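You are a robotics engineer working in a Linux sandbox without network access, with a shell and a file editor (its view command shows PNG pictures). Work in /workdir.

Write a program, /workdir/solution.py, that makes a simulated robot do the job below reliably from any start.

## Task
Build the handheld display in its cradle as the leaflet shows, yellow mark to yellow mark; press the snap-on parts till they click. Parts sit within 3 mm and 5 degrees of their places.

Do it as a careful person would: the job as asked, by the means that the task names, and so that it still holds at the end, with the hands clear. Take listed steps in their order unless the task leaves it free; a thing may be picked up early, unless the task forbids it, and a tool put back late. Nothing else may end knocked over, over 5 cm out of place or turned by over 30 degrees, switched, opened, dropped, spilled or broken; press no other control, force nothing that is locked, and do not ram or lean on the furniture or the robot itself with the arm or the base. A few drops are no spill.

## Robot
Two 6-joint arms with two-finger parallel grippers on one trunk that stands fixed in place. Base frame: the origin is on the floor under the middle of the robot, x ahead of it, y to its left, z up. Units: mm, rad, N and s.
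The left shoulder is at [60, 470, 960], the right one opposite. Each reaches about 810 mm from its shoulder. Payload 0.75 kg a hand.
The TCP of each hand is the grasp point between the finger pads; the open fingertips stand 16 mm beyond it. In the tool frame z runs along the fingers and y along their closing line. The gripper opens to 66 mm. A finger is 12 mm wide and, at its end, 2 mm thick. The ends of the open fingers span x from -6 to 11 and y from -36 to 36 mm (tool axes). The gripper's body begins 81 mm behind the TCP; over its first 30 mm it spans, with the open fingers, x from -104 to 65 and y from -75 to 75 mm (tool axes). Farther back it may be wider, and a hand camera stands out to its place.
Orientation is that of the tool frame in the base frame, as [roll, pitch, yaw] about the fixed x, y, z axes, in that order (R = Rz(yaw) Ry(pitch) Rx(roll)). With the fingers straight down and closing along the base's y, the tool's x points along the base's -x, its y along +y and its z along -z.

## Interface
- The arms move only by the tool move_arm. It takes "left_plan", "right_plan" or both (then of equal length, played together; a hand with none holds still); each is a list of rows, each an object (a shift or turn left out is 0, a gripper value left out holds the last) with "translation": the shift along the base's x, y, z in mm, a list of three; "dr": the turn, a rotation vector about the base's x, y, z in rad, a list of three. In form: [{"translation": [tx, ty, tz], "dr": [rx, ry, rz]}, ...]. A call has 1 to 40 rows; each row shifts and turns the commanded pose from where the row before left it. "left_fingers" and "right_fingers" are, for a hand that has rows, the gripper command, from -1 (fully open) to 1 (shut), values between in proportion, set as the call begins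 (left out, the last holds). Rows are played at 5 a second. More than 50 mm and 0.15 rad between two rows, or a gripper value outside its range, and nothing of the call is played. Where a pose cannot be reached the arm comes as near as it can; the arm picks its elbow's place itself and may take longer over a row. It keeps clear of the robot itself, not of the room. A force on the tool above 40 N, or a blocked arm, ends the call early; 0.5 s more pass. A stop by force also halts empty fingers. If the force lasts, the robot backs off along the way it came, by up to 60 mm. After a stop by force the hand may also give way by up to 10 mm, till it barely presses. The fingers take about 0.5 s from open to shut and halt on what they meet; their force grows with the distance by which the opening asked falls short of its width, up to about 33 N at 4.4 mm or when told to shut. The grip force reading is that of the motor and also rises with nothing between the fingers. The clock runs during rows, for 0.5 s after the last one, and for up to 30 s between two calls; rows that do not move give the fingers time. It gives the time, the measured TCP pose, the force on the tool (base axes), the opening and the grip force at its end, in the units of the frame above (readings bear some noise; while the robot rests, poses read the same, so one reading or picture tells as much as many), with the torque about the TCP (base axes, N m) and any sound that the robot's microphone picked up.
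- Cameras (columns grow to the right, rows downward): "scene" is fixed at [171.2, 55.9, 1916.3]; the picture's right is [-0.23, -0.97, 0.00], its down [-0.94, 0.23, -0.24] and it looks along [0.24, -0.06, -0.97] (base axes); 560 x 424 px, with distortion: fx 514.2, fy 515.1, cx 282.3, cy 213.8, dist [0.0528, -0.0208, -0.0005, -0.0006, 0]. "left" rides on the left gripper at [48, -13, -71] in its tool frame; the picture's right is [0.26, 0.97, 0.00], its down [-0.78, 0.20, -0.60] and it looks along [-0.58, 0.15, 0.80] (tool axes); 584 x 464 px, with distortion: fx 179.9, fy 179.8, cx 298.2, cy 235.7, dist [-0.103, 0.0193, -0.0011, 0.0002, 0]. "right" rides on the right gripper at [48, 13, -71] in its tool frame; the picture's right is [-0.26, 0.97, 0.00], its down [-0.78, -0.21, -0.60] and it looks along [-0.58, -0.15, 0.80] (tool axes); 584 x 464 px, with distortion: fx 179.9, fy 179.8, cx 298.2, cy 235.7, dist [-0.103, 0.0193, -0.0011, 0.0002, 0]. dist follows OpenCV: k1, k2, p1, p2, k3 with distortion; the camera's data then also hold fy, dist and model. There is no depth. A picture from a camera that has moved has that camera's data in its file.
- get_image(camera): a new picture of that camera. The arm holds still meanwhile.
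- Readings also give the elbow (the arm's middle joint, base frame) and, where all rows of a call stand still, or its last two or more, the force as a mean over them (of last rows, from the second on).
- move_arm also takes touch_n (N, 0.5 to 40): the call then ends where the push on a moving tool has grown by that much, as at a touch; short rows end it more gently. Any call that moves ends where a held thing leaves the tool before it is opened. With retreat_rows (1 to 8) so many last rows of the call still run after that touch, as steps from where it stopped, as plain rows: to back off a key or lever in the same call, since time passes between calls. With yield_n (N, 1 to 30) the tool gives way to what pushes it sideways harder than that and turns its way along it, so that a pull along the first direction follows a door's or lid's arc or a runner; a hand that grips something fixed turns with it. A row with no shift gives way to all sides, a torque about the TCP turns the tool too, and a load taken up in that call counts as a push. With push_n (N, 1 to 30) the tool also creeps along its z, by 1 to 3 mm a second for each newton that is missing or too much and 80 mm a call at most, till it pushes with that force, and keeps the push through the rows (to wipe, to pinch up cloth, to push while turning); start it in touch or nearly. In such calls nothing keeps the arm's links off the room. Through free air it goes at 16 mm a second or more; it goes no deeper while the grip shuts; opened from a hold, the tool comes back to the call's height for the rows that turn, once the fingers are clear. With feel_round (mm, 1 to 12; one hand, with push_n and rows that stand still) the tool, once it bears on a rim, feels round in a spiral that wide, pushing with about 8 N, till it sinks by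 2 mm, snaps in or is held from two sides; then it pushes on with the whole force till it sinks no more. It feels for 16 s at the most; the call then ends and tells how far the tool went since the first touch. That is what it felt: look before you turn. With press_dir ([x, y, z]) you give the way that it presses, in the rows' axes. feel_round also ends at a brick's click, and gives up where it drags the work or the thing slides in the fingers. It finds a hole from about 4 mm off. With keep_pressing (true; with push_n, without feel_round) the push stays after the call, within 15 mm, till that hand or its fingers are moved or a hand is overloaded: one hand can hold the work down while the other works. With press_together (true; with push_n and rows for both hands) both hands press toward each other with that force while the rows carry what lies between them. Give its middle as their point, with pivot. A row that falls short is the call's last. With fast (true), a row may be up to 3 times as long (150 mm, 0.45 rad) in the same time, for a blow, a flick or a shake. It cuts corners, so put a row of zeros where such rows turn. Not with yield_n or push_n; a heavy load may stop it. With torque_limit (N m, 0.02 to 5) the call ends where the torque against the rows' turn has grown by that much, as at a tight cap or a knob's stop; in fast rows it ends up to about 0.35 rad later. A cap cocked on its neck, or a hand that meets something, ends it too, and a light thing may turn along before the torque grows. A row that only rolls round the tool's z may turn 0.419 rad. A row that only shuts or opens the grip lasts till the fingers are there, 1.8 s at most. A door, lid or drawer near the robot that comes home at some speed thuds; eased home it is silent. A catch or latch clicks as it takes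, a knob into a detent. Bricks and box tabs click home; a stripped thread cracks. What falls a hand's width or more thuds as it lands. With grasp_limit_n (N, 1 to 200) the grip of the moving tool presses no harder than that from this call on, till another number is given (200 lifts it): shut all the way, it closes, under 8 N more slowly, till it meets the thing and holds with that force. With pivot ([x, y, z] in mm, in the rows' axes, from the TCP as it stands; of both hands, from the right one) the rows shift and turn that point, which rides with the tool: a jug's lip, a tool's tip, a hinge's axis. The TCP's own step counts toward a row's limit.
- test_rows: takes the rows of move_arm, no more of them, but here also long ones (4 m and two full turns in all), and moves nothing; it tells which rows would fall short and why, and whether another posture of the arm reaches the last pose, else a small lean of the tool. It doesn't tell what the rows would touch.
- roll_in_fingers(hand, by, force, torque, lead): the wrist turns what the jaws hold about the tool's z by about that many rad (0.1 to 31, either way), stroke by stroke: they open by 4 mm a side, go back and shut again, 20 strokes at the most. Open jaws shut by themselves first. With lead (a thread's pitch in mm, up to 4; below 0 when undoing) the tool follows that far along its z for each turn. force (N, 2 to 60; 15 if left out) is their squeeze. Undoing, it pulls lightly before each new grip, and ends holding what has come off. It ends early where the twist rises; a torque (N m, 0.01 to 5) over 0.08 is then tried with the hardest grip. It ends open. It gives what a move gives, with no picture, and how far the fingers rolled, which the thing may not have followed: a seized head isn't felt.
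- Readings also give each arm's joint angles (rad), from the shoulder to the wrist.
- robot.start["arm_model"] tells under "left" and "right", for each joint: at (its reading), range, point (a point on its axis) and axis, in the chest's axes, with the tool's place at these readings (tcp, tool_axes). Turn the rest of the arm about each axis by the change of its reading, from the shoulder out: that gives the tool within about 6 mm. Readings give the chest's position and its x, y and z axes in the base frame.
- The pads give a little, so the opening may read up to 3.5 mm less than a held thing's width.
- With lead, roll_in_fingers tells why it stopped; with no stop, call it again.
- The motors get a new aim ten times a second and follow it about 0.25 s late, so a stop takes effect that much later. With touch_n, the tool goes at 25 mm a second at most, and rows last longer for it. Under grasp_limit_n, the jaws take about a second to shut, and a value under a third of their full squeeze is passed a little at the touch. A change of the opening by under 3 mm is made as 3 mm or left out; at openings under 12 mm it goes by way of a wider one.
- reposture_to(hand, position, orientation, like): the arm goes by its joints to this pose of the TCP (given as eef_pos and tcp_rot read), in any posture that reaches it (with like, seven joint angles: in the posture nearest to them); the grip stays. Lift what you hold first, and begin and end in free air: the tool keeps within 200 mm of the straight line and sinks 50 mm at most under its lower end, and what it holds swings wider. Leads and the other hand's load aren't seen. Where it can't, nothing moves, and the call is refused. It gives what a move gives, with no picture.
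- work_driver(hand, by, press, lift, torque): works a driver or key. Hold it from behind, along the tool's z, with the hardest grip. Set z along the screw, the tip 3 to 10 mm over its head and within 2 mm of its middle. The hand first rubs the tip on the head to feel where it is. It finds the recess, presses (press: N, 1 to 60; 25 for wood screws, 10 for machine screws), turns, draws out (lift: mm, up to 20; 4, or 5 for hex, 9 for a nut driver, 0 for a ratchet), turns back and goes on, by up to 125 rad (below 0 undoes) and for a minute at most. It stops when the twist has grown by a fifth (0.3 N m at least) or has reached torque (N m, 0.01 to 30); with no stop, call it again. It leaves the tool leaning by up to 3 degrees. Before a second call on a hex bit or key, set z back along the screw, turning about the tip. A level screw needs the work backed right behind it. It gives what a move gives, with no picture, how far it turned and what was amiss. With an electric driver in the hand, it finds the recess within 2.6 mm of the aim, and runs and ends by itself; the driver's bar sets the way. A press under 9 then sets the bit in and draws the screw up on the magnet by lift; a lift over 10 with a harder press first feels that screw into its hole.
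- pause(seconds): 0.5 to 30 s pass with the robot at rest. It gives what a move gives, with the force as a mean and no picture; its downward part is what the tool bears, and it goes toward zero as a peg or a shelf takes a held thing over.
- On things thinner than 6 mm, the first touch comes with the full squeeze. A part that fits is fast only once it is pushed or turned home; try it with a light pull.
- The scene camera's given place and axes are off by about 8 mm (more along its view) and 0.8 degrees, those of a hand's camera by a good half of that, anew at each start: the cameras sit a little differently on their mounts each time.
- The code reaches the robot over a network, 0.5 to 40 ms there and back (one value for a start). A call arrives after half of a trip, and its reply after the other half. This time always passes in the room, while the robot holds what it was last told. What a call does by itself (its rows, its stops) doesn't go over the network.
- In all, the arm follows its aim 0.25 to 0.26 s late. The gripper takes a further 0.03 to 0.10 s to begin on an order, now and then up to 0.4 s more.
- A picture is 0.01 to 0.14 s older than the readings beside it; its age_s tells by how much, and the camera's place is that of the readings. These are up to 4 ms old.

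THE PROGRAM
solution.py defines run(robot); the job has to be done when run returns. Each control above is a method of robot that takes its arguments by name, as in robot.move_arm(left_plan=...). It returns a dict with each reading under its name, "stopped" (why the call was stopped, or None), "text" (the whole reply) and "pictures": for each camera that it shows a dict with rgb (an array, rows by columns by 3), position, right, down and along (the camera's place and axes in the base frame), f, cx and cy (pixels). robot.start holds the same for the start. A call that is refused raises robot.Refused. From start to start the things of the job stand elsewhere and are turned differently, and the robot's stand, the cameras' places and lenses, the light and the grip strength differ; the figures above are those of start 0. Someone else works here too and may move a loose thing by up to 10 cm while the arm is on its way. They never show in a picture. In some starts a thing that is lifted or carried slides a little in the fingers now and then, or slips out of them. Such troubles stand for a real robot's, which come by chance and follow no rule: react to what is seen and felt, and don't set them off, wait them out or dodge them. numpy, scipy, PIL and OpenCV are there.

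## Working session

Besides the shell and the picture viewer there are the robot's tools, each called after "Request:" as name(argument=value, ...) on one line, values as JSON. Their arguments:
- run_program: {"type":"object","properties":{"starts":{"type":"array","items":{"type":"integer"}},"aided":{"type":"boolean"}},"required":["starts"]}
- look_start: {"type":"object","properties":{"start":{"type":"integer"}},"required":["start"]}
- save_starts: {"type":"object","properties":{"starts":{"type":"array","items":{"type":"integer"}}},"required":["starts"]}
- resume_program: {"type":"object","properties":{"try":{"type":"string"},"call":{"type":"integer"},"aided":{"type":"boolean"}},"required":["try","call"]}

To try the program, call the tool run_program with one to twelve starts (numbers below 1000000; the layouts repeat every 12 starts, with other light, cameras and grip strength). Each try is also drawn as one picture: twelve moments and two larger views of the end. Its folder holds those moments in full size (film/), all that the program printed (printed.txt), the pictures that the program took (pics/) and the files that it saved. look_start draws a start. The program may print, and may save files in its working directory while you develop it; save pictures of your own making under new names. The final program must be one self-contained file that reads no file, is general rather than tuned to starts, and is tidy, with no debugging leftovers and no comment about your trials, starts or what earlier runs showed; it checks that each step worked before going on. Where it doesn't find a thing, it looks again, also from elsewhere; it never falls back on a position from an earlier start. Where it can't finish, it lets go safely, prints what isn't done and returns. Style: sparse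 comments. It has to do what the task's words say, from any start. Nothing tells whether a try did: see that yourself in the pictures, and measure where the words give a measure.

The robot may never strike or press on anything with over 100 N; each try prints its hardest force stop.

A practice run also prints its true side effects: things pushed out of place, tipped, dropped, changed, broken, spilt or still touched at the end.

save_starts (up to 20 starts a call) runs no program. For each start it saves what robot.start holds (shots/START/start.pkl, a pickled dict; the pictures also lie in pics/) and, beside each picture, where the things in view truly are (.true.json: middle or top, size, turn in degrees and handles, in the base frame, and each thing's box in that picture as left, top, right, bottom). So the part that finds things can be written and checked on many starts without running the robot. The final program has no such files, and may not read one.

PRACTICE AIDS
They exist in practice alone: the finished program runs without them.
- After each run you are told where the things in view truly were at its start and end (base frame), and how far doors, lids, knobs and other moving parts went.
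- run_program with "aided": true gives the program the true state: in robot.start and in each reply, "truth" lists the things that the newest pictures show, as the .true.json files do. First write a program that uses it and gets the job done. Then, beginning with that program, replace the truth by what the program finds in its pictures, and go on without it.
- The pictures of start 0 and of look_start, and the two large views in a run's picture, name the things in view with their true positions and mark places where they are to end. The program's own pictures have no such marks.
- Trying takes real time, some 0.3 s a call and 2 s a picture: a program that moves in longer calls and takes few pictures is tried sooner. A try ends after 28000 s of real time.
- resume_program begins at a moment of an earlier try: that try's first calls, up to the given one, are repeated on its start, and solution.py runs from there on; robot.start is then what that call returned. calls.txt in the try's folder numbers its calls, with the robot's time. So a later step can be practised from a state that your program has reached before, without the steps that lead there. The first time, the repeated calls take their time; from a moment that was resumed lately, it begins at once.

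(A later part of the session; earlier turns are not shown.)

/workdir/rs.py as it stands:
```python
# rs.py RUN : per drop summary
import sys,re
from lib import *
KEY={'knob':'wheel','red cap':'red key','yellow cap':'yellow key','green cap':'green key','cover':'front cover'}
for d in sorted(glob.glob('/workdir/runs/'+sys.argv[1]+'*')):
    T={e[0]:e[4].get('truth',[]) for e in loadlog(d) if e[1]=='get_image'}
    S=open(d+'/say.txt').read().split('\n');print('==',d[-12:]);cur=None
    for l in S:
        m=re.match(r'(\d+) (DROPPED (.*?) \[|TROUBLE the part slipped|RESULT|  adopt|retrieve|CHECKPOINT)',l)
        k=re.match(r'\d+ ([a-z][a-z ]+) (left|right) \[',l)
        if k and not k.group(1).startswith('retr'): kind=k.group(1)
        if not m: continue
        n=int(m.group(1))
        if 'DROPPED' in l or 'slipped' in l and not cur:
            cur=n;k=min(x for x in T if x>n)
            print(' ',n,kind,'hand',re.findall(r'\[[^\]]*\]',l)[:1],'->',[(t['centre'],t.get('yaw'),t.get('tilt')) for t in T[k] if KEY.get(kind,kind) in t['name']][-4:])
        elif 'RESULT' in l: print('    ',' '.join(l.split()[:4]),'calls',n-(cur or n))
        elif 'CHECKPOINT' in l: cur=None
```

Request:
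run_program(starts=[156,157,158,159,160,161,162,163], aided=true)

```text
start 156: the program ran to its end; ended at 3080 s after 2120 calls; force stops 0; side effects: none; picture: runs/040_start156/film.png
truly, at the start (base frame, mm): back shell middle [356.0, -126.0, 752.0], turned -111.0 degrees; round speaker middle [441.0, -402.0, 745.0], turned -122.0 degrees; white spacer middle [631.0, -244.0, 752.0], turned -87.0 degrees; white spacer middle [634.0, -296.0, 752.0], turned -87.0 degrees; white spacer middle [636.0, -348.0, 752.0], turned -87.0 degrees; white spacer middle [639.0, -400.0, 752.0], turned -87.0 degrees; circuit board middle [342.0, 342.0, 771.0], turned -100.0 degrees; light guide middle [434.0, 365.0, 758.0], turned -105.0 degrees; diffuser middle [414.0, 275.0, 757.0], turned -102.0 degrees; black screen middle [395.0, 185.0, 758.0], turned -99.0 degrees; battery middle [372.0, -347.0, 745.0], turned -84.0 degrees; backlight frame middle [311.0, 200.0, 763.0], turned -102.0 degrees; steel bezel middle [497.0, 257.0, 756.0], turned -102.0 degrees; front cover middle [475.0, -222.0, 751.0], turned -102.0 degrees; red key cap middle [681.0, -241.0, 752.0], turned -87.0 degrees; yellow key cap middle [684.0, -293.0, 752.0], turned -87.0 degrees
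truly, at the end (base frame, mm): back shell middle [500.0, -9.0, 762.0], turned -90.0 degrees; circuit board middle [501.0, -9.0, 781.0], turned -90.0 degrees; black screen middle [501.0, 11.0, 779.0], turned -89.0 degrees; steel bezel middle [501.0, 11.0, 779.0], turned -89.0 degrees; front cover middle [474.0, 28.0, 775.0], turned -98.0 degrees; red key cap middle [517.0, -36.0, 793.0], turned -71.0 degrees; yellow key cap middle [501.0, -36.0, 793.0], turned -82.0 degrees; green key cap middle [380.0, -10.0, 746.0], turned -159.0 degrees; black wheel cap middle [501.0, -63.0, 795.0], turned -132.0 degrees; panel holder middle [414.0, 275.0, 748.0], turned -102.0 degrees; tare key middle [409.0, -852.0, 791.0], slid to -0.0 (shut 0.0, open 2.0); peg holder middle [661.0, -322.0, 745.0], turned -87.0 degrees; bench scale middle [335.0, -910.0, 778.0], turned 90.0 degrees
truly, parts that move: tare key slides from 0 (shut) to 2 (open) mm: -0 at the start, -0 to -0 on the way, -0 at the end
harness drop
harness drop
harness drop
harness drop
harness drop
harness drop
a pose is out of reach
a pose is out of reach
a pose is out of reach
a pose is out of reach
a pose is out of reach
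a pose is out of reach
a pose is out of reach
the green cap does not go in
the green cap does not go in
the green cap does not go in
the green cap does not go in
the green cap does not go in
the green cap does not go in
the green cap does not go in
the green cap does not go in

start 157: the program ran to its end; ended at 3571 s after 1725 calls; force stops 0; side effects: none; picture: runs/040_start157/film.png
truly, at the start (base frame, mm): back shell middle [367.0, -188.0, 752.0], turned -75.0 degrees; round speaker middle [514.0, -385.0, 745.0], turned -105.0 degrees; white spacer middle [628.0, -217.0, 752.0], turned -86.0 degrees; white spacer middle [631.0, -269.0, 752.0], turned -86.0 degrees; white spacer middle [634.0, -320.0, 752.0], turned -86.0 degrees; white spacer middle [637.0, -372.0, 752.0], turned -86.0 degrees; circuit board middle [401.0, 339.0, 771.0], turned -74.0 degrees; light guide middle [474.0, 400.0, 758.0], turned -79.0 degrees; diffuser middle [496.0, 311.0, 757.0], turned -76.0 degrees; black screen middle [518.0, 221.0, 758.0], turned -73.0 degrees; battery middle [462.0, -358.0, 745.0], turned -94.0 degrees; backlight frame middle [436.0, 198.0, 763.0], turned -76.0 degrees; steel bezel middle [578.0, 331.0, 756.0], turned -76.0 degrees; front cover middle [525.0, -208.0, 751.0], turned -97.0 degrees; red key cap middle [677.0, -213.0, 752.0], turned -86.0 degrees; yellow key cap middle [681.0, -265.0, 752.0], turned -86.0 degrees
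truly, at the end (base frame, mm): back shell middle [500.0, -9.0, 762.0], turned -90.0 degrees; diffuser middle [501.0, 11.0, 778.0], turned -90.0 degrees; black screen middle [509.0, 217.0, 766.0], turned -75.0 degrees; front cover middle [501.0, -9.0, 775.0], turned -91.0 degrees; red key cap middle [517.0, -36.0, 793.0], turned -53.0 degrees; yellow key cap middle [501.0, -36.0, 793.0], turned 135.0 degrees; green key cap middle [485.0, -36.0, 793.0], turned -115.0 degrees; black wheel cap middle [501.0, -63.0, 795.0], turned -45.0 degrees; panel holder middle [498.0, 311.0, 748.0], turned -75.0 degrees; tare key middle [409.0, -852.0, 791.0], slid to -0.0 (shut 0.0, open 2.0); peg holder middle [659.0, -295.0, 745.0], turned -87.0 degrees; bench scale middle [335.0, -910.0, 778.0], turned 90.0 degrees
truly, parts that move: tare key slides from 0 (shut) to 2 (open) mm: -0 at the start, -0 to -0 on the way, -0 at the end
the shell is not where it was
harness drop
harness drop
harness drop
harness drop
the screen is not in the fingers
the screen is not where it was
the screen is nowhere to be seen
the screen is not where it was
the screen is nowhere to be seen
harness drop
harness drop

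start 158: the program ran to its end; ended at 2827 s after 1105 calls; force stops 2, the hardest at 44 N; side effects: none; picture: runs/040_start158/film.png
truly, at the start (base frame, mm): back shell middle [398.0, -260.0, 752.0], turned -73.0 degrees; round speaker middle [557.0, -339.0, 745.0], turned -88.0 degrees; white spacer middle [611.0, -257.0, 752.0], turned -87.0 degrees; white spacer middle [614.0, -309.0, 752.0], turned -87.0 degrees; white spacer middle [617.0, -361.0, 752.0], turned -87.0 degrees; white spacer middle [619.0, -413.0, 752.0], turned -87.0 degrees; circuit board middle [398.0, 345.0, 771.0], turned -71.0 degrees; light guide middle [467.0, 410.0, 758.0], turned -76.0 degrees; diffuser middle [494.0, 322.0, 757.0], turned -73.0 degrees; black screen middle [520.0, 233.0, 758.0], turned -70.0 degrees; battery middle [456.0, -430.0, 745.0], turned -109.0 degrees; backlight frame middle [439.0, 206.0, 763.0], turned -73.0 degrees; steel bezel middle [575.0, 346.0, 756.0], turned -73.0 degrees; front cover middle [517.0, -217.0, 751.0], turned -70.0 degrees; red key cap middle [661.0, -255.0, 752.0], turned -87.0 degrees; yellow key cap middle [664.0, -307.0, 752.0], turned -87.0 degrees
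truly, at the end (base frame, mm): back shell middle [426.0, -10.0, 758.0], turned -90.0 degrees; round speaker middle [426.0, -40.0, 755.0], turned -6.0 degrees; white spacer middle [440.0, -71.0, 759.0], turned -61.0 degrees; white spacer middle [441.0, 49.0, 759.0], turned -78.0 degrees; white spacer middle [411.0, -70.0, 753.0], turned 72.0 degrees; white spacer middle [411.0, 50.0, 753.0], turned 23.0 degrees; circuit board middle [499.0, -11.0, 764.0], turned -92.0 degrees; light guide middle [467.0, 410.0, 758.0], turned -76.0 degrees; diffuser middle [494.0, 322.0, 757.0], turned -73.0 degrees; black screen middle [520.0, 233.0, 758.0], turned -70.0 degrees; battery middle [427.0, 10.0, 755.0], turned -90.0 degrees; backlight frame middle [439.0, 206.0, 763.0], turned -73.0 degrees; steel bezel middle [575.0, 346.0, 756.0], turned -73.0 degrees; front cover middle [517.0, -217.0, 751.0], turned -70.0 degrees; black wheel cap middle [669.0, -411.0, 754.0], turned -87.0 degrees; panel holder middle [494.0, 322.0, 748.0], turned -73.0 degrees
the part slipped from the fingers
harness drop
harness drop
harness drop
the board is not in its place
the board is not where it was
the board is not in the fingers
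the left arm met something
the left arm met something
the left arm met something
the left arm met something
the board is not in its place

start 159: the program ran to its end; ended at 4152 s after 2197 calls; force stops 0; side effects: none; picture: runs/040_start159/film.png
truly, at the start (base frame, mm): back shell middle [368.0, -240.0, 752.0], turned -99.0 degrees; round speaker middle [489.0, -441.0, 745.0], turned -77.0 degrees; white spacer middle [614.0, -240.0, 752.0], turned -89.0 degrees; white spacer middle [615.0, -292.0, 752.0], turned -89.0 degrees; white spacer middle [616.0, -344.0, 752.0], turned -89.0 degrees; white spacer middle [617.0, -396.0, 752.0], turned -89.0 degrees; circuit board middle [440.0, 408.0, 771.0], turned -109.0 degrees; light guide middle [534.0, 417.0, 758.0], turned -114.0 degrees; diffuser middle [502.0, 331.0, 757.0], turned -111.0 degrees; black screen middle [470.0, 245.0, 758.0], turned -108.0 degrees; battery middle [378.0, -370.0, 745.0], turned -73.0 degrees; backlight frame middle [389.0, 272.0, 763.0], turned -111.0 degrees; steel bezel middle [582.0, 301.0, 756.0], turned -111.0 degrees; front cover middle [519.0, -223.0, 751.0], turned -104.0 degrees; red key cap middle [664.0, -239.0, 752.0], turned -89.0 degrees; yellow key cap middle [665.0, -291.0, 752.0], turned -89.0 degrees
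truly, at the end (base frame, mm): back shell middle [500.0, -9.0, 762.0], turned -90.0 degrees; black screen middle [501.0, 11.0, 779.0], turned -90.0 degrees; steel bezel middle [500.0, 11.0, 780.0], turned -90.0 degrees; front cover middle [500.0, -9.0, 775.0], turned -91.0 degrees; red key cap middle [516.0, -36.0, 793.0], turned -65.0 degrees; yellow key cap middle [500.0, -36.0, 793.0], turned -112.0 degrees; green key cap middle [484.0, -36.0, 793.0], turned -112.0 degrees; black wheel cap middle [500.0, -63.0, 795.0], turned -171.0 degrees; panel holder middle [502.0, 331.0, 748.0], turned -111.0 degrees; tare key middle [409.0, -852.0, 791.0], slid to -0.0 (shut 0.0, open 2.0); peg holder middle [641.0, -316.0, 745.0], turned -88.0 degrees; bench scale middle [335.0, -910.0, 778.0], turned 90.0 degrees
truly, parts that move: tare key slides from 0 (shut) to 2 (open) mm: -0 at the start, -0 to -0 on the way, -0 at the end
harness drop
the part slipped from the fingers
harness drop
harness drop
harness drop
the light guide is not in the fingers
the fingers do not get down beside the light guide
the light guide is not in the fingers
the light guide is not in the fingers
the light guide does not sit right
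the diffuser is not where it was
harness drop
the bezel is not where it was
harness drop
the knob is not where it was

start 160: the program ran to its end; ended at 3650 s after 2326 calls; force stops 0; side effects: none; picture: runs/040_start160/film.png
truly, at the start (base frame, mm): back shell middle [411.0, -209.0, 752.0], turned -76.0 degrees; round speaker middle [517.0, -355.0, 745.0], turned -91.0 degrees; white spacer middle [612.0, -226.0, 752.0], turned -90.0 degrees; white spacer middle [612.0, -278.0, 752.0], turned -90.0 degrees; white spacer middle [612.0, -330.0, 752.0], turned -90.0 degrees; white spacer middle [612.0, -382.0, 752.0], turned -90.0 degrees; circuit board middle [474.0, 340.0, 771.0], turned -86.0 degrees; light guide middle [558.0, 385.0, 758.0], turned -91.0 degrees; diffuser middle [561.0, 293.0, 757.0], turned -88.0 degrees; black screen middle [564.0, 201.0, 758.0], turned -85.0 degrees; battery middle [383.0, -392.0, 745.0], turned -115.0 degrees; backlight frame middle [479.0, 195.0, 763.0], turned -88.0 degrees; steel bezel middle [646.0, 295.0, 756.0], turned -88.0 degrees; front cover middle [543.0, -231.0, 751.0], turned -90.0 degrees; red key cap middle [662.0, -226.0, 752.0], turned -90.0 degrees; yellow key cap middle [662.0, -278.0, 752.0], turned -90.0 degrees
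truly, at the end (base frame, mm): back shell middle [500.0, -11.0, 762.0], turned -90.0 degrees; black screen middle [502.0, 8.0, 779.0], turned -91.0 degrees; steel bezel middle [501.0, 9.0, 780.0], turned -91.0 degrees; front cover middle [500.0, -11.0, 775.0], turned -90.0 degrees; red key cap middle [517.0, -38.0, 793.0], turned 95.0 degrees; yellow key cap middle [501.0, -38.0, 793.0], turned -124.0 degrees; green key cap middle [485.0, -38.0, 793.0], turned -122.0 degrees; black wheel cap middle [501.0, -65.0, 795.0], turned -30.0 degrees; panel holder middle [561.0, 293.0, 748.0], turned -88.0 degrees; tare key middle [409.0, -852.0, 791.0], slid to -0.0 (shut 0.0, open 2.0); peg holder middle [635.0, -305.0, 745.0], turned -91.0 degrees; bench scale middle [335.0, -910.0, 778.0], turned 90.0 degrees
truly, parts that move: tare key slides from 0 (shut) to 2 (open) mm: -0 at the start, -0 to -0 on the way, -0 at the end
the shell is not where it was
harness drop
harness drop
the part slipped from the fingers
harness drop
the light guide is not where it was
the light guide is not where it was
the light guide does not go in
the light guide does not go in
the part slipped from the fingers
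the light guide does not sit right
the light guide is not in the fingers
the diffuser is not where it was
harness drop
harness drop
harness drop

start 161: the program ran to its end; ended at 3736 s after 2040 calls; force stops 1, the hardest at 40 N; side effects: none; picture: runs/040_start161/film.png
truly, at the start (base frame, mm): back shell middle [442.0, -231.0, 752.0], turned -78.0 degrees; round speaker middle [434.0, -431.0, 745.0], turned -93.0 degrees; white spacer middle [614.0, -255.0, 752.0], turned -74.0 degrees; white spacer middle [628.0, -305.0, 752.0], turned -74.0 degrees; white spacer middle [643.0, -355.0, 752.0], turned -74.0 degrees; white spacer middle [658.0, -405.0, 752.0], turned -74.0 degrees; circuit board middle [351.0, 302.0, 771.0], turned -88.0 degrees; light guide middle [436.0, 343.0, 758.0], turned -93.0 degrees; diffuser middle [435.0, 251.0, 757.0], turned -90.0 degrees; black screen middle [435.0, 159.0, 758.0], turned -87.0 degrees; battery middle [329.0, -398.0, 745.0], turned -119.0 degrees; backlight frame middle [350.0, 157.0, 763.0], turned -90.0 degrees; steel bezel middle [520.0, 250.0, 756.0], turned -90.0 degrees; front cover middle [535.0, -235.0, 751.0], turned -88.0 degrees; red key cap middle [662.0, -241.0, 752.0], turned -74.0 degrees; yellow key cap middle [676.0, -291.0, 752.0], turned -74.0 degrees
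truly, at the end (base frame, mm): back shell middle [500.0, -9.0, 762.0], turned -90.0 degrees; circuit board middle [501.0, -9.0, 781.0], turned -90.0 degrees; black screen middle [501.0, 11.0, 779.0], turned -90.0 degrees; steel bezel middle [501.0, 11.0, 780.0], turned 90.0 degrees; front cover middle [500.0, -9.0, 775.0], turned -91.0 degrees; red key cap middle [517.0, -36.0, 793.0], turned -29.0 degrees; black wheel cap middle [501.0, -63.0, 795.0], turned -41.0 degrees; panel holder middle [436.0, 250.0, 748.0], turned -91.0 degrees; tare key middle [409.0, -852.0, 791.0], slid to -0.0 (shut 0.0, open 2.0); peg holder middle [660.0, -324.0, 745.0], turned -75.0 degrees; bench scale middle [335.0, -910.0, 778.0], turned 90.0 degrees
truly, parts that move: tare key slides from 0 (shut) to 2 (open) mm: -0 at the start, -0 to -0 on the way, -0 at the end
harness drop
harness drop
harness drop
the spacer is not where it was
harness drop
the spacer is not in the fingers
the part slipped from the fingers
the spacer is not in the fingers
the fingers do not get down beside the spacer
the part slipped from the fingers
harness drop
the bezel is not where it was
harness drop
a pose is out of reach

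start 162: the program ran to its end; ended at 2872 s after 1724 calls; force stops 0; side effects: none; picture: runs/040_start162/film.png
truly, at the start (base frame, mm): back shell middle [423.0, -239.0, 752.0], turned -105.0 degrees; round speaker middle [503.0, -395.0, 745.0], turned -77.0 degrees; white spacer middle [619.0, -227.0, 752.0], turned -88.0 degrees; white spacer middle [621.0, -279.0, 752.0], turned -88.0 degrees; white spacer middle [622.0, -331.0, 752.0], turned -88.0 degrees; white spacer middle [624.0, -383.0, 752.0], turned -88.0 degrees; circuit board middle [432.0, 340.0, 771.0], turned -65.0 degrees; light guide middle [494.0, 413.0, 758.0], turned -70.0 degrees; diffuser middle [530.0, 328.0, 757.0], turned -67.0 degrees; black screen middle [567.0, 244.0, 758.0], turned -64.0 degrees; battery middle [444.0, -396.0, 745.0], turned -76.0 degrees; backlight frame middle [490.0, 207.0, 763.0], turned -67.0 degrees; steel bezel middle [608.0, 362.0, 756.0], turned -67.0 degrees; front cover middle [525.0, -284.0, 751.0], turned -94.0 degrees; red key cap middle [669.0, -226.0, 752.0], turned -88.0 degrees; yellow key cap middle [671.0, -278.0, 752.0], turned -88.0 degrees
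truly, at the end (base frame, mm): back shell middle [500.0, -9.0, 762.0], turned -90.0 degrees; circuit board middle [501.0, -9.0, 781.0], turned -90.0 degrees; black screen middle [501.0, 11.0, 779.0], turned -91.0 degrees; steel bezel middle [501.0, 11.0, 780.0], turned -91.0 degrees; front cover middle [500.0, -9.0, 775.0], turned -91.0 degrees; red key cap middle [517.0, -36.0, 794.0], turned 16.0 degrees; yellow key cap middle [501.0, -36.0, 793.0], turned -108.0 degrees; green key cap middle [485.0, -36.0, 793.0], turned -110.0 degrees; black wheel cap middle [501.0, -63.0, 795.0], turned -77.0 degrees; panel holder middle [530.0, 328.0, 748.0], turned -67.0 degrees; tare key middle [409.0, -852.0, 791.0], slid to -0.0 (shut 0.0, open 2.0); peg holder middle [645.0, -304.0, 745.0], turned -88.0 degrees; bench scale middle [335.0, -910.0, 778.0], turned 90.0 degrees
truly, parts that move: tare key slides from 0 (shut) to 2 (open) mm: -0 at the start, -0 to -0 on the way, -0 at the end
harness drop
harness drop
harness drop
harness drop
the red cap is not where it was
harness drop
harness drop

start 163: the program ran to its end; ended at 2147 s after 1373 calls; force stops 0; side effects: none; picture: runs/040_start163/film.png
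truly, at the start (base frame, mm): back shell middle [341.0, -216.0, 752.0], turned -102.0 degrees; round speaker middle [490.0, -365.0, 745.0], turned -57.0 degrees; white spacer middle [616.0, -226.0, 752.0], turned -93.0 degrees; white spacer middle [613.0, -278.0, 752.0], turned -93.0 degrees; white spacer middle [610.0, -330.0, 752.0], turned -93.0 degrees; white spacer middle [608.0, -382.0, 752.0], turned -93.0 degrees; circuit board middle [453.0, 327.0, 771.0], turned -87.0 degrees; light guide middle [537.0, 370.0, 758.0], turned -92.0 degrees; diffuser middle [538.0, 278.0, 757.0], turned -89.0 degrees; black screen middle [539.0, 186.0, 758.0], turned -86.0 degrees; battery middle [405.0, -356.0, 745.0], turned -64.0 degrees; backlight frame middle [454.0, 182.0, 763.0], turned -89.0 degrees; steel bezel middle [623.0, 279.0, 756.0], turned -89.0 degrees; front cover middle [520.0, -218.0, 751.0], turned -96.0 degrees; red key cap middle [665.0, -228.0, 752.0], turned -93.0 degrees; yellow key cap middle [663.0, -280.0, 752.0], turned -93.0 degrees
truly, at the end (base frame, mm): back shell middle [500.0, -9.0, 762.0], turned -90.0 degrees; circuit board middle [501.0, -9.0, 781.0], turned -90.0 degrees; black screen middle [501.0, 11.0, 779.0], turned -89.0 degrees; steel bezel middle [501.0, 11.0, 780.0], turned -89.0 degrees; front cover middle [500.0, -9.0, 775.0], turned -91.0 degrees; red key cap middle [517.0, -36.0, 793.0], turned -81.0 degrees; yellow key cap middle [501.0, -36.0, 794.0], turned -120.0 degrees; green key cap middle [485.0, -36.0, 793.0], turned -123.0 degrees; black wheel cap middle [501.0, -63.0, 795.0], turned -46.0 degrees; panel holder middle [538.0, 278.0, 748.0], turned -89.0 degrees; tare key middle [409.0, -852.0, 791.0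], slid to -0.0 (shut 0.0, open 2.0); peg holder middle [632.0, -308.0, 745.0], turned -92.0 degrees; bench scale middle [335.0, -910.0, 778.0], turned 90.0 degrees
truly, parts that move: tare key slides from 0 (shut) to 2 (open) mm: -0 at the start, -0 to -0 on the way, -0 at the end
harness drop
harness drop
harness drop
harness drop
harness drop
harness drop
```

```bash
cd /workdir && python3 rs.py 040; cat show.py pv.py pz.py ov.py | head -120
```

```text
== 040_start156
  111 speaker hand ['[ 433.2 -406.1  845.3]'] -> [([442.0, -398.0, 745.0], -121.0, 0)]
     187 RESULT ok 1 calls 76
  274 spacer hand ['[379.5 -12.4 838.2]'] -> [([631.0, -244.0, 752.0], -87.0, 0), ([381.0, -4.0, 746.0], -58.0, 0), ([636.0, -348.0, 752.0], -87.0, 0), ([639.0, -399.0, 752.0], -87.0, 0)]
     328 RESULT ok 3 calls 54
  535 frame hand ['[501.6  34.9 806.2]'] -> [([501.0, 11.0, 776.0], -90.0, 0)]
     568 RESULT ok 8 calls 33
  595 light guide hand ['[501.4  14.3 808.7]'] -> [([501.0, 9.0, 776.0], -89.0, 0)]
     640 RESULT ok 9 calls 45
  729 screen hand ['[394.7 194.2 846.3]'] -> [([392.0, 187.0, 758.0], -99.0, 0)]
     807 RESULT ok 11 calls 78
  891 cover hand ['[499.4 -20.1 837. ]'] -> [([455.0, -5.0, 775.0], -79.0, 44)]
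     964 RESULT FAIL 13 calls 73
     2041 RESULT FAIL 16 calls 0
== 040_start157
  118 speaker hand ['[ 506.7 -363.8  845.1]'] -> [([510.0, -359.0, 745.0], -103.0, 0)]
     238 RESULT ok 1 calls 120
  262 battery hand ['[389.9  -2.9 833.8]'] -> [([391.0, 4.0, 745.0], -89.0, 0)]
     331 RESULT ok 2 calls 69
  387 spacer hand ['[389.8 -10.5 847.1]'] -> [([628.0, -217.0, 752.0], -86.0, 0), ([631.0, -269.0, 752.0], -86.0, 0), ([484.0, 50.0, 760.0], -55.0, 0), ([394.0, -8.0, 746.0], -71.0, 0)]
     444 RESULT ok 4 calls 57
  652 light guide hand ['[469.8 161.7 845.4]'] -> [([474.0, 146.0, 746.0], -92.0, 8)]
     737 RESULT ok 9 calls 85
     1121 RESULT FAIL 11 calls 0
  1139 bezel hand ['[580.3 346.4 811.1]'] -> [([576.0, 331.0, 757.0], -75.0, 6)]
     1251 RESULT ok 12 calls 112
  1421 yellow cap hand ['[ 676.1 -265.6  832.9]'] -> [([672.0, -282.0, 752.0], 24.0, 95)]
     1602 RESULT ok 15 calls 181
== 040_start158
  115 speaker hand [] -> [([424.0, -151.0, 745.0], -11.0, 0)]
  214 battery hand ['[404.6 -45.2 843. ]'] -> [([403.0, -40.0, 745.0], -94.0, 0)]
     280 RESULT ok 2 calls 66
  300 spacer hand ['[463.8 -79.6 845.5]'] -> [([611.0, -257.0, 752.0], -87.0, 0), ([614.0, -309.0, 752.0], -87.0, 0), ([616.0, -361.0, 752.0], -87.0, 0), ([368.0, -52.0, 746.0], 150.0, 90)]
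     397 RESULT ok 3 calls 97
  466 spacer hand ['[399.3 -19.7 846.9]'] -> [([612.0, -257.0, 752.0], -87.0, 0), ([515.0, 50.0, 760.0], -71.0, 0), ([435.0, -21.0, 746.0], -102.0, 90), ([486.0, 51.0, 760.0], 40.0, 0)]
     587 RESULT ok 5 calls 121
     1103 RESULT FAIL 7 calls 0
== 040_start159
  67 shell hand ['[ 365.1 -244.7  832.2]'] -> [([365.0, -239.0, 752.0], -99.0, 0)]
     147 RESULT ok 0 calls 80
  238 battery hand ['[380.2 -10.5 834.7]'] -> [([382.0, -1.0, 745.0], -90.0, 0)]
     301 RESULT ok 2 calls 63
  501 board hand ['[497.3  -2.9 817.4]'] -> [([500.0, -10.0, 781.0], -90.0, 0)]
     519 RESULT ok 7 calls 18
  599 light guide hand ['[537.6 320.7 846.4]'] -> [([529.0, 307.0, 753.0], -121.0, 16)]
     1016 RESULT ok 9 calls 417
  1108 screen hand ['[378.7  -8.1 842.2]'] -> [([379.0, -20.0, 741.0], -89.0, 0)]
     1224 RESULT ok 11 calls 116
  1646 knob hand ['[474.1 -54.3 856.5]'] -> []
     2195 RESULT ok 17 calls 549
== 040_start160
  80 shell hand ['[ 393.2 -130.1  821.5]'] -> [([398.0, -123.0, 752.0], -76.0, 0)]
     135 RESULT ok 0 calls 55
  429 spacer hand ['[374.7  -9.6 841.6]'] -> [([515.0, 49.0, 760.0], -49.0, 0), ([485.0, 49.0, 760.0], -59.0, 0), ([484.0, -71.0, 760.0], -59.0, 0), ([383.0, -1.0, 746.0], -60.0, 0)]
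     508 RESULT ok 6 calls 79
  526 board hand [] -> [([468.0, 338.0, 771.0], -86.0, 0)]
  676 light guide hand ['[491.3  16.2 834.3]'] -> [([496.0, 9.0, 779.0], -92.0, 10)]
     1469 RESULT FAIL 9 calls 793
  1582 screen hand ['[557.9 213.2 832.4]'] -> [([563.0, 202.0, 758.0], -89.0, 0)]
     1671 RESULT ok 11 calls 89
  1821 red cap hand ['[ 651.6 -233.1  822.9]'] -> [([695.0, -257.0, 746.0], 83.0, 95)]
     2010 RESULT ok 14 calls 189
  2165 knob hand ['[373.1 -10.9 835.2]'] -> []
     2324 RESULT ok 17 calls 159
== 040_start161
  131 speaker hand ['[376.6 -14.2 842. ]'] -> [([380.0, -9.0, 745.0], -63.0, 0)]
     215 RESULT ok 1 calls 84
  290 spacer hand ['[491.4 -99.6 846.3]'] -> [([615.0, -255.0, 752.0], -74.0, 0), ([393.0, -146.0, 746.0], -139.0, 90), ([644.0, -355.0, 752.0], -74.0, 0), ([658.0, -405.0, 752.0], -74.0, 0)]
     388 RESULT ok 3 calls 98
  410 spacer hand ['[375.6  -8.5 841.3]'] -> [([402.0, -30.0, 746.0], 32.0, 90), ([484.0, 50.0, 760.0], 39.0, 180), ([644.0, -355.0, 752.0], -74.0, 0), ([658.0, -405.0, 752.0], -74.0, 0)]
     507 RESULT ok 4 calls 97
  638 spacer hand ['[478.6 272.7 872.5]'] -> [([515.0, 49.0, 760.0], -98.0, 180), ([486.0, 49.0, 760.0], 41.0, 180), ([485.0, -70.0, 760.0], -47.0, 0), ([658.0, -405.0, 752.0], -74.0, 0)]
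     1136 RESULT ok 6 calls 498
  1195 frame hand ['[344.6 184.3 845.2]'] -> [([348.0, 156.0, 763.0], -92.0, 0)]
     1271 RESULT ok 8 calls 76
  1732 red cap hand ['[377.9  -6.8 842.6]'] -> [([385.0, -2.0, 746.0], -59.0, 0)]
     1844 RESULT ok 14 calls 112
== 040_start162
  106 speaker hand ['[ 503.4 -396.5  811.7]'] -> [([503.0, -392.0, 745.0], -76.0, 0)]
     180 RESULT ok 1 calls 74
  365 spacer hand ['[486.2 -76.8 813.6]'] -> [([486.0, 50.0, 760.0], -56.0, 0), ([485.0, -70.0, 760.0], -58.0, 0), ([516.0, 49.0, 760.0], -70.0, 0), ([623.0, -383.0, 752.0], -88.0, 0)]
     382 RESULT ok 5 calls 17
  482 frame hand ['[480.4 232.6 819.1]'] -> [([487.0, 207.0, 763.0], -68.0, 0)]
     565 RESULT ok 8 calls 83
  945 red cap hand ['[ 665.3 -230.7  800.2]'] -> [([660.0, -221.0, 752.0], -126.0, 88)]
     1379 RESULT ok 14 calls 434
  1457 green cap hand ['[ 668.3 -333.6  805.2]'] -> []
     1581 RESULT ok 16 calls 124
  1604 knob hand ['[381.2 -10.3 835.5]'] -> []
     1722 RESULT ok 17 calls 118
== 040_start163
  181 battery hand ['[ 400.7 -363.3  845.3]'] -> [([409.0, -349.0, 745.0], -62.0, 0)]
     256 RESULT ok 2 calls 75
  445 board hand ['[379.9  -2.5 841.4]'] -> [([389.0, -7.0, 754.0], -90.0, 0)]
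     493 RESULT ok 7 calls 48
  724 screen hand ['[492.5  14.2 808.8]'] -> [([499.0, 9.0, 781.0], -90.0, 4)]
     803 RESULT ok 11 calls 79
  827 bezel hand ['[372.5 -14.7 846.4]'] -> [([381.0, -17.0, 743.0], -89.0, 0)]
     987 RESULT ok 12 calls 160
  1011 cover hand ['[ 505.9 -230.3  844.5]'] -> [([522.0, -222.0, 751.0], -96.0, 0)]
     1088 RESULT ok 13 calls 77
  1116 red cap hand ['[504.2 -49.1 826.1]'] -> [([516.0, -37.0, 794.0], -81.0, 0)]
     1173 RESULT ok 14 calls 57
# show.py run [from to] [filter-out regex]: say.txt merged with truth of selected things
import sys,re
from lib import *
d=glob.glob('/workdir/runs/'+sys.argv[1]+'*')[0]
lo,hi=(int(sys.argv[2]),int(sys.argv[3])) if len(sys.argv)>3 else (0,99999)
skip=sys.argv[4] if len(sys.argv)>4 else 'see (cradle|shell)'
names=sys.argv[5].split(',') if len(sys.argv)>5 else []
T={e[0]:e[4].get('truth',[]) for e in loadlog(d)} if names else {}
last=None
for l in open(d+'/say.txt'):
    m=re.match(r'\d+',l)
    if not m: print(l.rstrip());continue
    n=int(m.group())
    if lo<=n<=hi and not re.search(skip,l):
        t=' | '.join('%s %s y%d t%d'%(t['name'].split()[-1][:5],' '.join('%d'%c for c in t['centre']),t.get('yaw',0),t.get('tilt',0)) for t in T.get(n,[]) if any(k in t['name'] for k in names))
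        print(re.sub(r'\[ ','[',re.sub(' +',' ',l.rstrip())),('  >> '+t) if t!=last and t else '');last=t
# pv.py RUN:n RUN:n ... : raw pictures (nearest picture at or after n)
import sys
from ov import *
import json
ims=[];C={}
box=(60,20,530,380);s=1.15;a=sys.argv[1:]
if a[0]=='z': box=(190,130,410,310);s=2.2;a=a[1:]
for x in a:
    r,n=x.split(':');d=glob.glob('runs/'+r+'*')[0]
    if d not in C: C[d]=pics(d)
    p=[p for p in C[d] if p['n']>=int(n)][0]
    im=cv2.resize(p['rgb'][box[1]:box[3],box[0]:box[2]],None,fx=s,fy=s,interpolation=cv2.INTER_CUBIC)
    cv2.putText(im,'%s:%d'%(r[-3:],p['n']),(5,20),0,.7,(255,255,0),2);ims.append(im)
sheet(ims,3,'tmp/a.png')
# pz.py name half RUN:n ... : crops round the true place of a named thing (uses the aided truth boxes)
import sys
from lib import *
import glob
name,half=sys.argv[1],int(sys.argv[2]);ims=[];C={}
for x in sys.argv[3:]:
    r,n=x.split(':')[:2];nm=(x.split(':')+[name])[2];d=glob.glob('runs/*'+r)[-1]
    if d not in C: C[d]=[e for e in loadlog(d) if e[1]=='get_image']
    e=[e for e in C[d] if e[0]>=int(n)][0];p=list(e[4]['pictures'].values())[0];rgb=np.asarray(p['rgb'])
    t=[t for t in e[4]['truth'] if nm in t['name']]
    if not ims: print(t[:1])
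    if t:
        t=min(t,key=lambda t:np.hypot(*(np.array(t['centre'][:2])-p['position'][:2])))
        q=np.array([p['right'],p['down'],p['along']])@(np.array(t['centre'])-p['position']);xy=q[:2]/q[2];r2=xy@xy
        u,v=xy*(1-.103*r2+.0193*r2*r2)*180+(p['cx'],p['cy'])
    else: u,v=298,200
    M=np.array([[300/half/2,0,150-u*150/half],[0,150/half,150-v*150/half]],float)
    im=cv2.warpAffine(rgb,M,(300,300),flags=cv2.INTER_CUBIC)
    cv2.putText(im,'%s:%d'%(r[-3:],e[0]),(5,20),0,.6,(255,255,0),2);ims.append(im)
sheet(ims,5,'tmp/a.png')
# ov.py rundir n1 n2 ... : overlays of fits
import sys
from replay import *
def fits(d):
    F=[]
    with open(d+'/fits.pkl','rb') as f:
        while True:
            try: F.append(pickle.load(f))
            except Exception: break
    return F
if __name__=='__main__':
    d=glob.glob('runs/'+sys.argv[1]+'*')[0];F=fits(d);P={p['n']:p for p in pics(d)}
    a=sys.argv[2:];s=2;box=(110,80,470,350);dots=True;cols=2
    if a[0]=='z': s=4;box=(210,180,390,320);a=a[1:]
    if a[0]=='m': s=3;box=(180,150,420,330);a=a[1:]
    if a[0]=='f': s=1.3;box=(0,0,584,400);a=a[1:]
    if a[0]=='n': dots=False;a=a[1:]
    ims=[]
    for n in map(int,a):
        im=cv2.resize((255*(P[n]['rgb'][box[1]:box[3],box[0]:box[2]]/255.)**.85).astype(np.uint8),None,fx=s,fy=s,interpolation=cv2.INTER_CUBIC)
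        for e in F:
            if e[0]==n and dots:
                for u,g in zip(e[4],e[5]): cv2.circle(im,tuple((((u-box[:2]+.5)*s-.5)*8).astype(int).tolist()),6,(0,255,0) if g>.5 else (255,0,255),-1,cv2.LINE_AA,3)
        cv2.putText(im,str(n),(5,20),0,.7,(255,255,0),2);ims.append(im)
    sheet(ims,2,'tmp/a.png')
```

```bash
cd /workdir && python3 show.py 040_start158 395 760 'see (cradle)|nudge|see shell' spacer,board,shell | cut -c1-260
```

```text
397 see spacer OK 0.94 n20 s1 [-0.4 0.1 0.6 -0.1 -0.1 -0.1]   >> shell 500 -9 762 y-90 t0 | space 611 -257 752 y-87 t0 | space 614 -309 752 y-87 t0 | space 616 -361 752 y-87 t0 | space 486 51 760 y38 t0 | board 398 345 771 y-71 t0
397 left True [-0.3 0.1 0.2 -0. -0.1 -0. ] 
397 RESULT ok 3 spacer [('te spacer', [611.0, -257.0, 752.0], -87.0, 0), ('te spacer', [614.0, -309.0, 752.0], -87.0, 0), ('te spacer', [616.0, -361.0, 752.0], -87.0, 0), ('te spacer', [486.0, 51.0, 760.0], 38.0, 0)] 
397 CHECKPOINT 4 
397 spacer right [33. 0. 45. 150.] 
402 see spacer OK 0.92 n40 s1 [1.2 1. 0.1 -0.1 -0.9 0.1] 
405 see spacer OK 0.87 n38 s1 [-0.2 -0.3 0.6 -2.1 0.6 -0. ] 
415 gripped 11.0 19.4 [-2.4 -0.6 2.1]   >> shell 500 -9 762 y-90 t0 | space 612 -257 752 y-87 t0 | space 615 -309 753 y-87 t1 | space 617 -361 752 y-87 t0 | space 486 51 760 y38 t0 | board 398 345 771 y-71 t0
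420 see spacer OK 0.58 n30 s1 [0.7 0. 1.1 1.5 1.5 0. ]   >> shell 500 -9 762 y-90 t0 | space 612 -257 752 y-87 t0 | space 385 -2 823 y-71 t1 | space 617 -361 752 y-87 t0 | space 486 51 760 y38 t0 | board 398 345 771 y-71 t0
424 see spacer NO 0.40 n25 s0 [0.1 0.1 0.1 -2.5 2.7 0. ]   >> shell 500 -9 762 y-90 t0 | space 612 -257 752 y-87 t0 | space 515 51 816 y-71 t0 | space 617 -361 752 y-87 t0 | space 486 51 760 y38 t0 | board 398 345 771 y-71 t0
426 see spacer NO 0.34 n26 s0 [0.2 0.1 0.1 -3.5 3.2 0. ]   >> shell 500 -9 762 y-90 t0 | space 612 -257 752 y-87 t0 | space 516 52 800 y-71 t0 | space 617 -361 752 y-87 t0 | space 486 51 760 y38 t0 | board 398 345 771 y-71 t0
426 hover [1.1 0.3 39.5 2. 1. -0.7] 
440 down [-0.5 0.8 7.1 4.9 12.9 -1.2]   >> shell 500 -9 762 y-90 t0 | space 612 -257 752 y-87 t0 | space 515 51 768 y-71 t1 | space 617 -361 752 y-87 t0 | space 485 51 760 y38 t0 | board 398 345 771 y-71 t0
445 see spacer OK 0.94 n20 s0 [0.3 -0.1 -0. 0.1 0.2 0. ]   >> shell 501 -9 762 y-90 t0 | space 612 -257 752 y-87 t0 | space 515 50 760 y-71 t0 | space 617 -361 752 y-87 t0 | space 486 51 760 y40 t0 | board 398 345 771 y-71 t0
445 left True [0.2 -0.1 -0. 0. 0.1 -0. ] 
445 CHECKPOINT 5 
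445 spacer right [30. 0. 45. 165.] 
449 see spacer OK 0.91 n43 s1 [1. 0.4 0.3 -0.5 -0.9 0.1] 
452 see spacer OK 0.90 n38 s1 [0. 0.1 0.6 -2.3 -0.1 -0.1] 
461 gripped 11.1 19.2 [-5. -0.1 4.4]   >> shell 501 -9 762 y-90 t0 | space 612 -257 752 y-87 t0 | space 515 50 760 y-71 t0 | space 618 -362 753 y-87 t4 | space 486 51 760 y40 t0 | board 398 345 771 y-71 t0
466 DROPPED spacer [399.3 -19.7 846.9] [379.1 -5.7 846.8]   >> shell 501 -9 762 y-90 t0 | space 612 -257 752 y-87 t0 | space 515 50 760 y-71 t0 | space 435 -21 746 y-102 t90 | space 486 51 760 y40 t0 | board 398 345 771 y-71 t0
466 TROUBLE harness drop 
472 sight [(0.77, [434.0, -17.0, 740.0], 'tipped spacer'), (0.76, [434.0, -17.0, 740.0], 'tipped spacer'), (0.39, [434.0, -18.0, 740.0], 'spacer')] 
476 sight [(0.79, [434.0, -17.0, 740.0], 'tipped spacer'), (0.79, [434.0, -17.0, 740.0], 'tipped spacer'), (0.36, [434.0, -17.0, 740.0], 'spacer')] 
476 adopt tipped spacer 0.79 [434.2 -16.7 740. ] 168 0 
477 see tipped spacer OK 0.94 n47 s0 [-0.1 -0.2 -0.2 -0. 0.3 5.1] 
477 retrieve tipped spacer left 3.6 12.095375649711567 (3, np.float64(2.5476878248557835)) 14 180.0 38.0 True 9.5 
484 see tipped spacer OK 0.87 n50 s1 [0.3 -0.1 0.3 0.7 0.7 12.6] 
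487 see tipped spacer OK 0.92 n50 s3 [0.2 -0.1 0.6 1.4 0. 12.1] 
497 gripped 11.0 19.7 [-2.2 2.9 5.3]   >> shell 501 -9 762 y-90 t0 | space 612 -257 752 y-87 t0 | space 515 50 760 y-71 t0 | space 435 -20 747 y-103 t90 | space 486 51 760 y40 t0 | board 398 345 771 y-71 t0
498 put down [379.2 9.2 758.5] [0. -0.8 -0.6]   >> shell 501 -9 762 y-90 t0 | space 612 -257 752 y-87 t0 | space 515 50 760 y-71 t0 | space 435 -18 824 y-102 t90 | space 486 51 760 y40 t0 | board 398 345 771 y-71 t0
517 sight [(0.7, [380.0, 1.0, 740.0], 'spacer'), (0.68, [380.0, 2.0, 740.0], 'spacer'), (0.51, [380.0, 3.0, 740.0], 'tipped spacer')]   >> shell 501 -9 762 y-90 t0 | space 612 -257 752 y-87 t0 | space 515 50 760 y-71 t0 | space 381 -3 746 y52 t0 | space 486 51
522 sight [(0.73, [380.0, 1.0, 740.0], 'spacer'), (0.54, [381.0, 2.0, 746.0], 'spacer'), (0.48, [380.0, -0.0, 740.0], 'tipped spacer')] 
522 adopt spacer 0.73 [380.2 0.9 740. ] 0 0 
523 see spacer OK 0.95 n33 s0 [-0.3 -1. 0.7 0.1 0.2 0. ] 
523 spacer left [30. 0. 270. 15.] 
528 see spacer OK 0.96 n35 s3 [-1.3 0.6 0.1 -0.2 -0.1 -0. ] 
531 see spacer OK 0.91 n43 s1 [-0.6 0.1 0.5 1.7 1.2 -0.1] 
539 gripped 10.9 19.6 [0.5 0.2 1.8]   >> shell 501 -9 762 y-90 t0 | space 612 -257 752 y-87 t0 | space 515 50 760 y-71 t0 | space 383 -3 747 y53 t1 | space 486 51 760 y40 t0 | board 398 345 771 y-71 t0
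543 see spacer OK 0.84 n31 s3 [0.3 -0. 1.1 1.6 14.7 0. ]   >> shell 501 -9 762 y-90 t0 | space 612 -257 752 y-87 t0 | space 515 50 760 y-71 t0 | space 381 -16 821 y69 t0 | space 486 51 760 y40 t0 | board 398 345 771 y-71 t0
547 see spacer OK 0.63 n28 s0 [0.1 -0.1 0.3 2.5 4. -0. ]   >> shell 501 -9 762 y-90 t0 | space 612 -257 752 y-87 t0 | space 515 50 760 y-71 t0 | space 484 -69 813 y69 t0 | space 486 51 760 y40 t0 | board 398 345 771 y-71 t0
549 see spacer OK 0.69 n30 s1 [0. -0.1 0.1 3.3 3.7 -0. ]   >> shell 501 -9 762 y-90 t0 | space 612 -257 752 y-87 t0 | space 515 50 760 y-71 t0 | space 485 -70 799 y69 t1 | space 486 51 760 y40 t0 | board 398 345 771 y-71 t0
549 hover [0.2 -0.8 37.6 -3.6 1.7 -0.7] 
558 down [2.8 1.2 18. -0.9 -13.8 0.2]   >> shell 500 -9 762 y-90 t0 | space 612 -257 752 y-87 t0 | space 515 50 760 y-71 t0 | space 487 -71 780 y73 t5 | space 486 51 760 y40 t0 | board 398 345 771 y-71 t0
563 see spacer OK 0.86 n31 s8 [0.1 0.1 0.2 2.5 38.1 0.1]   >> shell 500 -9 762 y-90 t0 | space 612 -257 752 y-87 t0 | space 515 50 760 y-71 t0 | space 383 -19 825 y74 t7 | space 486 51 760 y39 t0 | board 398 345 771 y-71 t0
566 see spacer OK 0.63 n26 s0 [0.2 -0. 0. 0.9 8.7 0. ]   >> shell 500 -9 762 y-90 t0 | space 612 -257 752 y-87 t0 | space 515 50 760 y-71 t0 | space 485 -69 820 y74 t6 | space 486 51 760 y39 t0 | board 398 345 771 y-71 t0
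568 see spacer OK 0.77 n30 s0 [0.1 -0.1 0. 3.5 6.2 0. ]   >> shell 500 -9 762 y-90 t0 | space 612 -257 752 y-87 t0 | space 515 50 760 y-71 t0 | space 485 -68 799 y74 t7 | space 486 51 760 y39 t0 | board 398 345 771 y-71 t0
568 hover [-0.4 0.1 37. 2.9 3.9 -3.8] 
582 down [0.6 -0.5 6.3 -2.1 0.4 0.1]   >> shell 500 -9 762 y-90 t0 | space 612 -257 752 y-87 t0 | space 515 50 760 y-71 t0 | space 485 -69 768 y74 t6 | space 485 51 760 y39 t0 | board 398 345 771 y-71 t0
587 see spacer OK 0.94 n20 s1 [-0.1 0.2 0.8 -0.1 -0.2 0. ]   >> shell 500 -9 762 y-90 t0 | space 612 -257 752 y-87 t0 | space 514 51 760 y-73 t0 | space 485 -69 760 y73 t0 | space 484 51 760 y40 t0 | board 398 345 771 y-71 t0
587 left True [-0. 0.1 0.2 -0. -0. 0. ] 
587 RESULT ok 5 spacer [('te spacer', [612.0, -257.0, 752.0], -87.0, 0), ('te spacer', [514.0, 51.0, 760.0], -73.0, 0), ('te spacer', [485.0, -69.0, 760.0], 73.0, 0), ('te spacer', [484.0, 51.0, 760.0], 40.0, 0)] 
587 CHECKPOINT 6 
587 spacer right [30. 0. 45. 165.] 
592 see spacer OK 0.92 n43 s0 [0.8 0.9 0.1 0.2 -0.9 0.1] 
595 see spacer OK 0.90 n39 s1 [0. -0.3 0.4 -1.7 0.5 -0. ] 
603 gripped 10.9 16.8 [-4.2 -0.2 3.3]   >> shell 500 -9 762 y-90 t0 | space 613 -258 752 y-87 t0 | space 514 51 760 y-73 t0 | space 485 -69 760 y73 t0 | space 484 51 760 y40 t0 | board 398 345 771 y-71 t0
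608 see spacer OK 0.54 n29 s1 [0.6 0.1 0.4 5.4 4.3 0. ]   >> shell 500 -9 762 y-90 t0 | space 382 -1 819 y-56 t0 | space 514 51 760 y-73 t0 | space 485 -69 760 y73 t0 | space 484 51 760 y40 t0 | board 398 345 771 y-71 t0
612 see spacer NO 0.44 n29 s0 [0.1 -0. -0.1 2.5 -0.4 0. ]   >> shell 500 -9 762 y-90 t0 | space 515 -69 817 y-56 t1 | space 514 51 760 y-73 t0 | space 485 -69 760 y73 t0 | space 484 51 760 y40 t0 | board 398 345 771 y-71 t0
614 see spacer NO 0.37 n30 s0 [0.1 0.1 0. 0.5 0.8 0. ]   >> shell 500 -9 762 y-90 t0 | space 515 -70 797 y-56 t1 | space 514 51 760 y-73 t0 | space 485 -69 760 y73 t0 | space 484 51 760 y40 t0 | board 398 345 771 y-71 t0
614 hover [-0.6 -0.6 37.2 -3.5 -0.1 -3.5] 
628 down [0.1 0. 6.8 -3.4 1.2 -6.6]   >> shell 500 -9 762 y-90 t0 | space 515 -69 767 y-56 t1 | space 514 51 760 y-73 t0 | space 485 -69 760 y73 t0 | space 484 51 760 y40 t0 | board 398 345 771 y-71 t0
633 see spacer OK 0.94 n20 s0 [0.2 0.3 -0. -0.2 0.1 0.1]   >> shell 500 -9 762 y-90 t0 | space 516 -69 760 y-57 t0 | space 515 51 760 y-73 t0 | space 485 -69 760 y73 t0 | space 485 51 760 y40 t0 | board 398 345 771 y-71 t0
633 left True [0.2 0.2 -0. -0.1 0.1 -0. ] 
633 CHECKPOINT 7 
633 board left [30. 0. 0. 0.] 
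638 see board OK 0.79 n637 s1 [-1.8 -3.6 -0.5 -1.1 0. 8.4] 
641 see board OK 0.74 n624 s0 [0.1 -0. -0.2 -0.1 -0.4 -2.4] 
651 gripped 45.1 19.2 [0.4 0.1 3.8]   >> shell 500 -9 762 y-90 t0 | space 516 -69 760 y-57 t0 | space 515 51 760 y-73 t0 | space 485 -69 760 y73 t0 | space 485 51 760 y40 t0 | board 397 344 772 y-71 t0
656 see board OK 0.66 n619 s1 [0.7 -0.1 0.2 1.2 -4.1 6.1]   >> shell 500 -9 762 y-90 t0 | space 516 -69 760 y-57 t0 | space 515 51 760 y-73 t0 | space 485 -69 760 y73 t0 | space 485 51 760 y40 t0 | board 381 -18 840 y-89 t1
659 see board NO 0.54 n603 s0 [-0.1 -0.1 -0.4 2. 6.9 -2.4]   >> shell 500 -9 762 y-90 t0 | space 516 -69 760 y-57 t0 | space 515 51 760 y-73 t0 | space 485 -69 760 y73 t0 | space 485 51 760 y40 t0 | board 501 -12 822 y-90 t3
661 see board NO 0.53 n582 s0 [-0.1 -0.1 -0.4 2.8 9.1 -2.6]   >> shell 500 -9 762 y-90 t0 | space 516 -69 760 y-57 t0 | space 515 51 760 y-73 t0 | space 485 -69 760 y73 t0 | space 485 51 760 y40 t0 | board 499 -10 798 y-90 t3
661 hover [-0.6 -1.1 17.5 1.9 -0.1 -3.9] 
669 down [0.7 0.6 0.5 -5.9 -3.6 0.4]   >> shell 500 -9 762 y-90 t0 | space 516 -69 760 y-57 t0 | space 515 50 760 y-73 t0 | space 486 -70 760 y73 t0 | space 486 51 760 y39 t0 | board 501 -10 781 y-90 t0
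674 see board NO 0.08 n521 s0 [-0.7 0.3 -0.2 0.1 0.4 -0.9]   >> shell 444 -10 763 y-90 t26 | space 458 -70 768 y-62 t26 | space 458 50 768 y-77 t26 | space 431 -70 755 y73 t26 | space 431 50 755 y26 t26 | board 435 -9 781 y-90 t26
674 left False [0. -0. 0. 0. 0. 0.] 
674 TROUBLE the board is not in its place 
679 sight [(0.24, [446.0, -7.0, 735.0], 'flipped board'), (0.23, [432.0, 1.0, 747.0], 'board'), (0.22, [446.0, 2.0, 733.0], 'flipped board')] 
683 sight [(0.21, [447.0, -10.0, 741.0], 'flipped board'), (0.2, [447.0, -5.0, 739.0], 'flipped board'), (0.19, [453.0, -0.0, 741.0], 'flipped board')] 
689 sight [] 
693 sight [(0.22, [446.0, -3.0, 741.0], 'flipped board'), (0.22, [446.0, -5.0, 738.0], 'flipped board'), (0.2, [446.0, -5.0, 739.0], 'flipped board')]   >> shell 443 -10 763 y-90 t25 | space 457 -70 768 y-62 t25 | space 456 50 768 y-77 t25 | space 429 -70 755 
697 sight [(0.21, [448.0, -6.0, 741.0], 'flipped board'), (0.21, [446.0, -5.0, 740.0], 'flipped board'), (0.18, [450.0, 1.0, 742.0], 'flipped board')] 
703 sight [(0.41, [446.0, -6.0, 737.0], 'flipped board'), (0.4, [446.0, -13.0, 737.0], 'flipped board'), (0.4, [445.0, 4.0, 735.0], 'flipped board')] 
708 sight [] 
713 sight [] 
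718 sight [] 
723 see peg holder OK 0.48 n229 s1 [0.8 0. 0. 0.3 -2.2 1.8] 
723 sight [] 
728 sight [(0.18, [445.0, -9.0, 752.0], 'board'), (0.15, [444.0, -8.0, 753.0], 'board'), (0.15, [445.0, -7.0, 756.0], 'board')] 
733 sight [] 
738 sight [(0.42, [445.0, -4.0, 734.0], 'flipped board'), (0.4, [445.0, -1.0, 734.0], 'flipped board'), (0.38, [445.0, -7.0, 735.0], 'flipped board')] 
743 sight [(0.25, [446.0, -1.0, 739.0], 'flipped board'), (0.24, [447.0, 1.0, 739.0], 'flipped board'), (0.21, [445.0, 5.0, 737.0], 'flipped board')] 
749 see panel holder OK 0.64 n373 s2 [0.4 -2.6 -0.3 -1.1 -2.1 -7.9] 
749 sight [] 
754 see panel holder OK 0.69 n311 s4 [-1.4 0.4 -0.5 -1. -3.5 6.5] 
754 sight [] 
759 see panel holder OK 0.48 n270 s16 [-1.6 1.5 0.3 1.1 2. 20.3] 
759 sight [] 
759 adopt flipped board 0.25 [445.7 -1. 738.7] 91 8 
```

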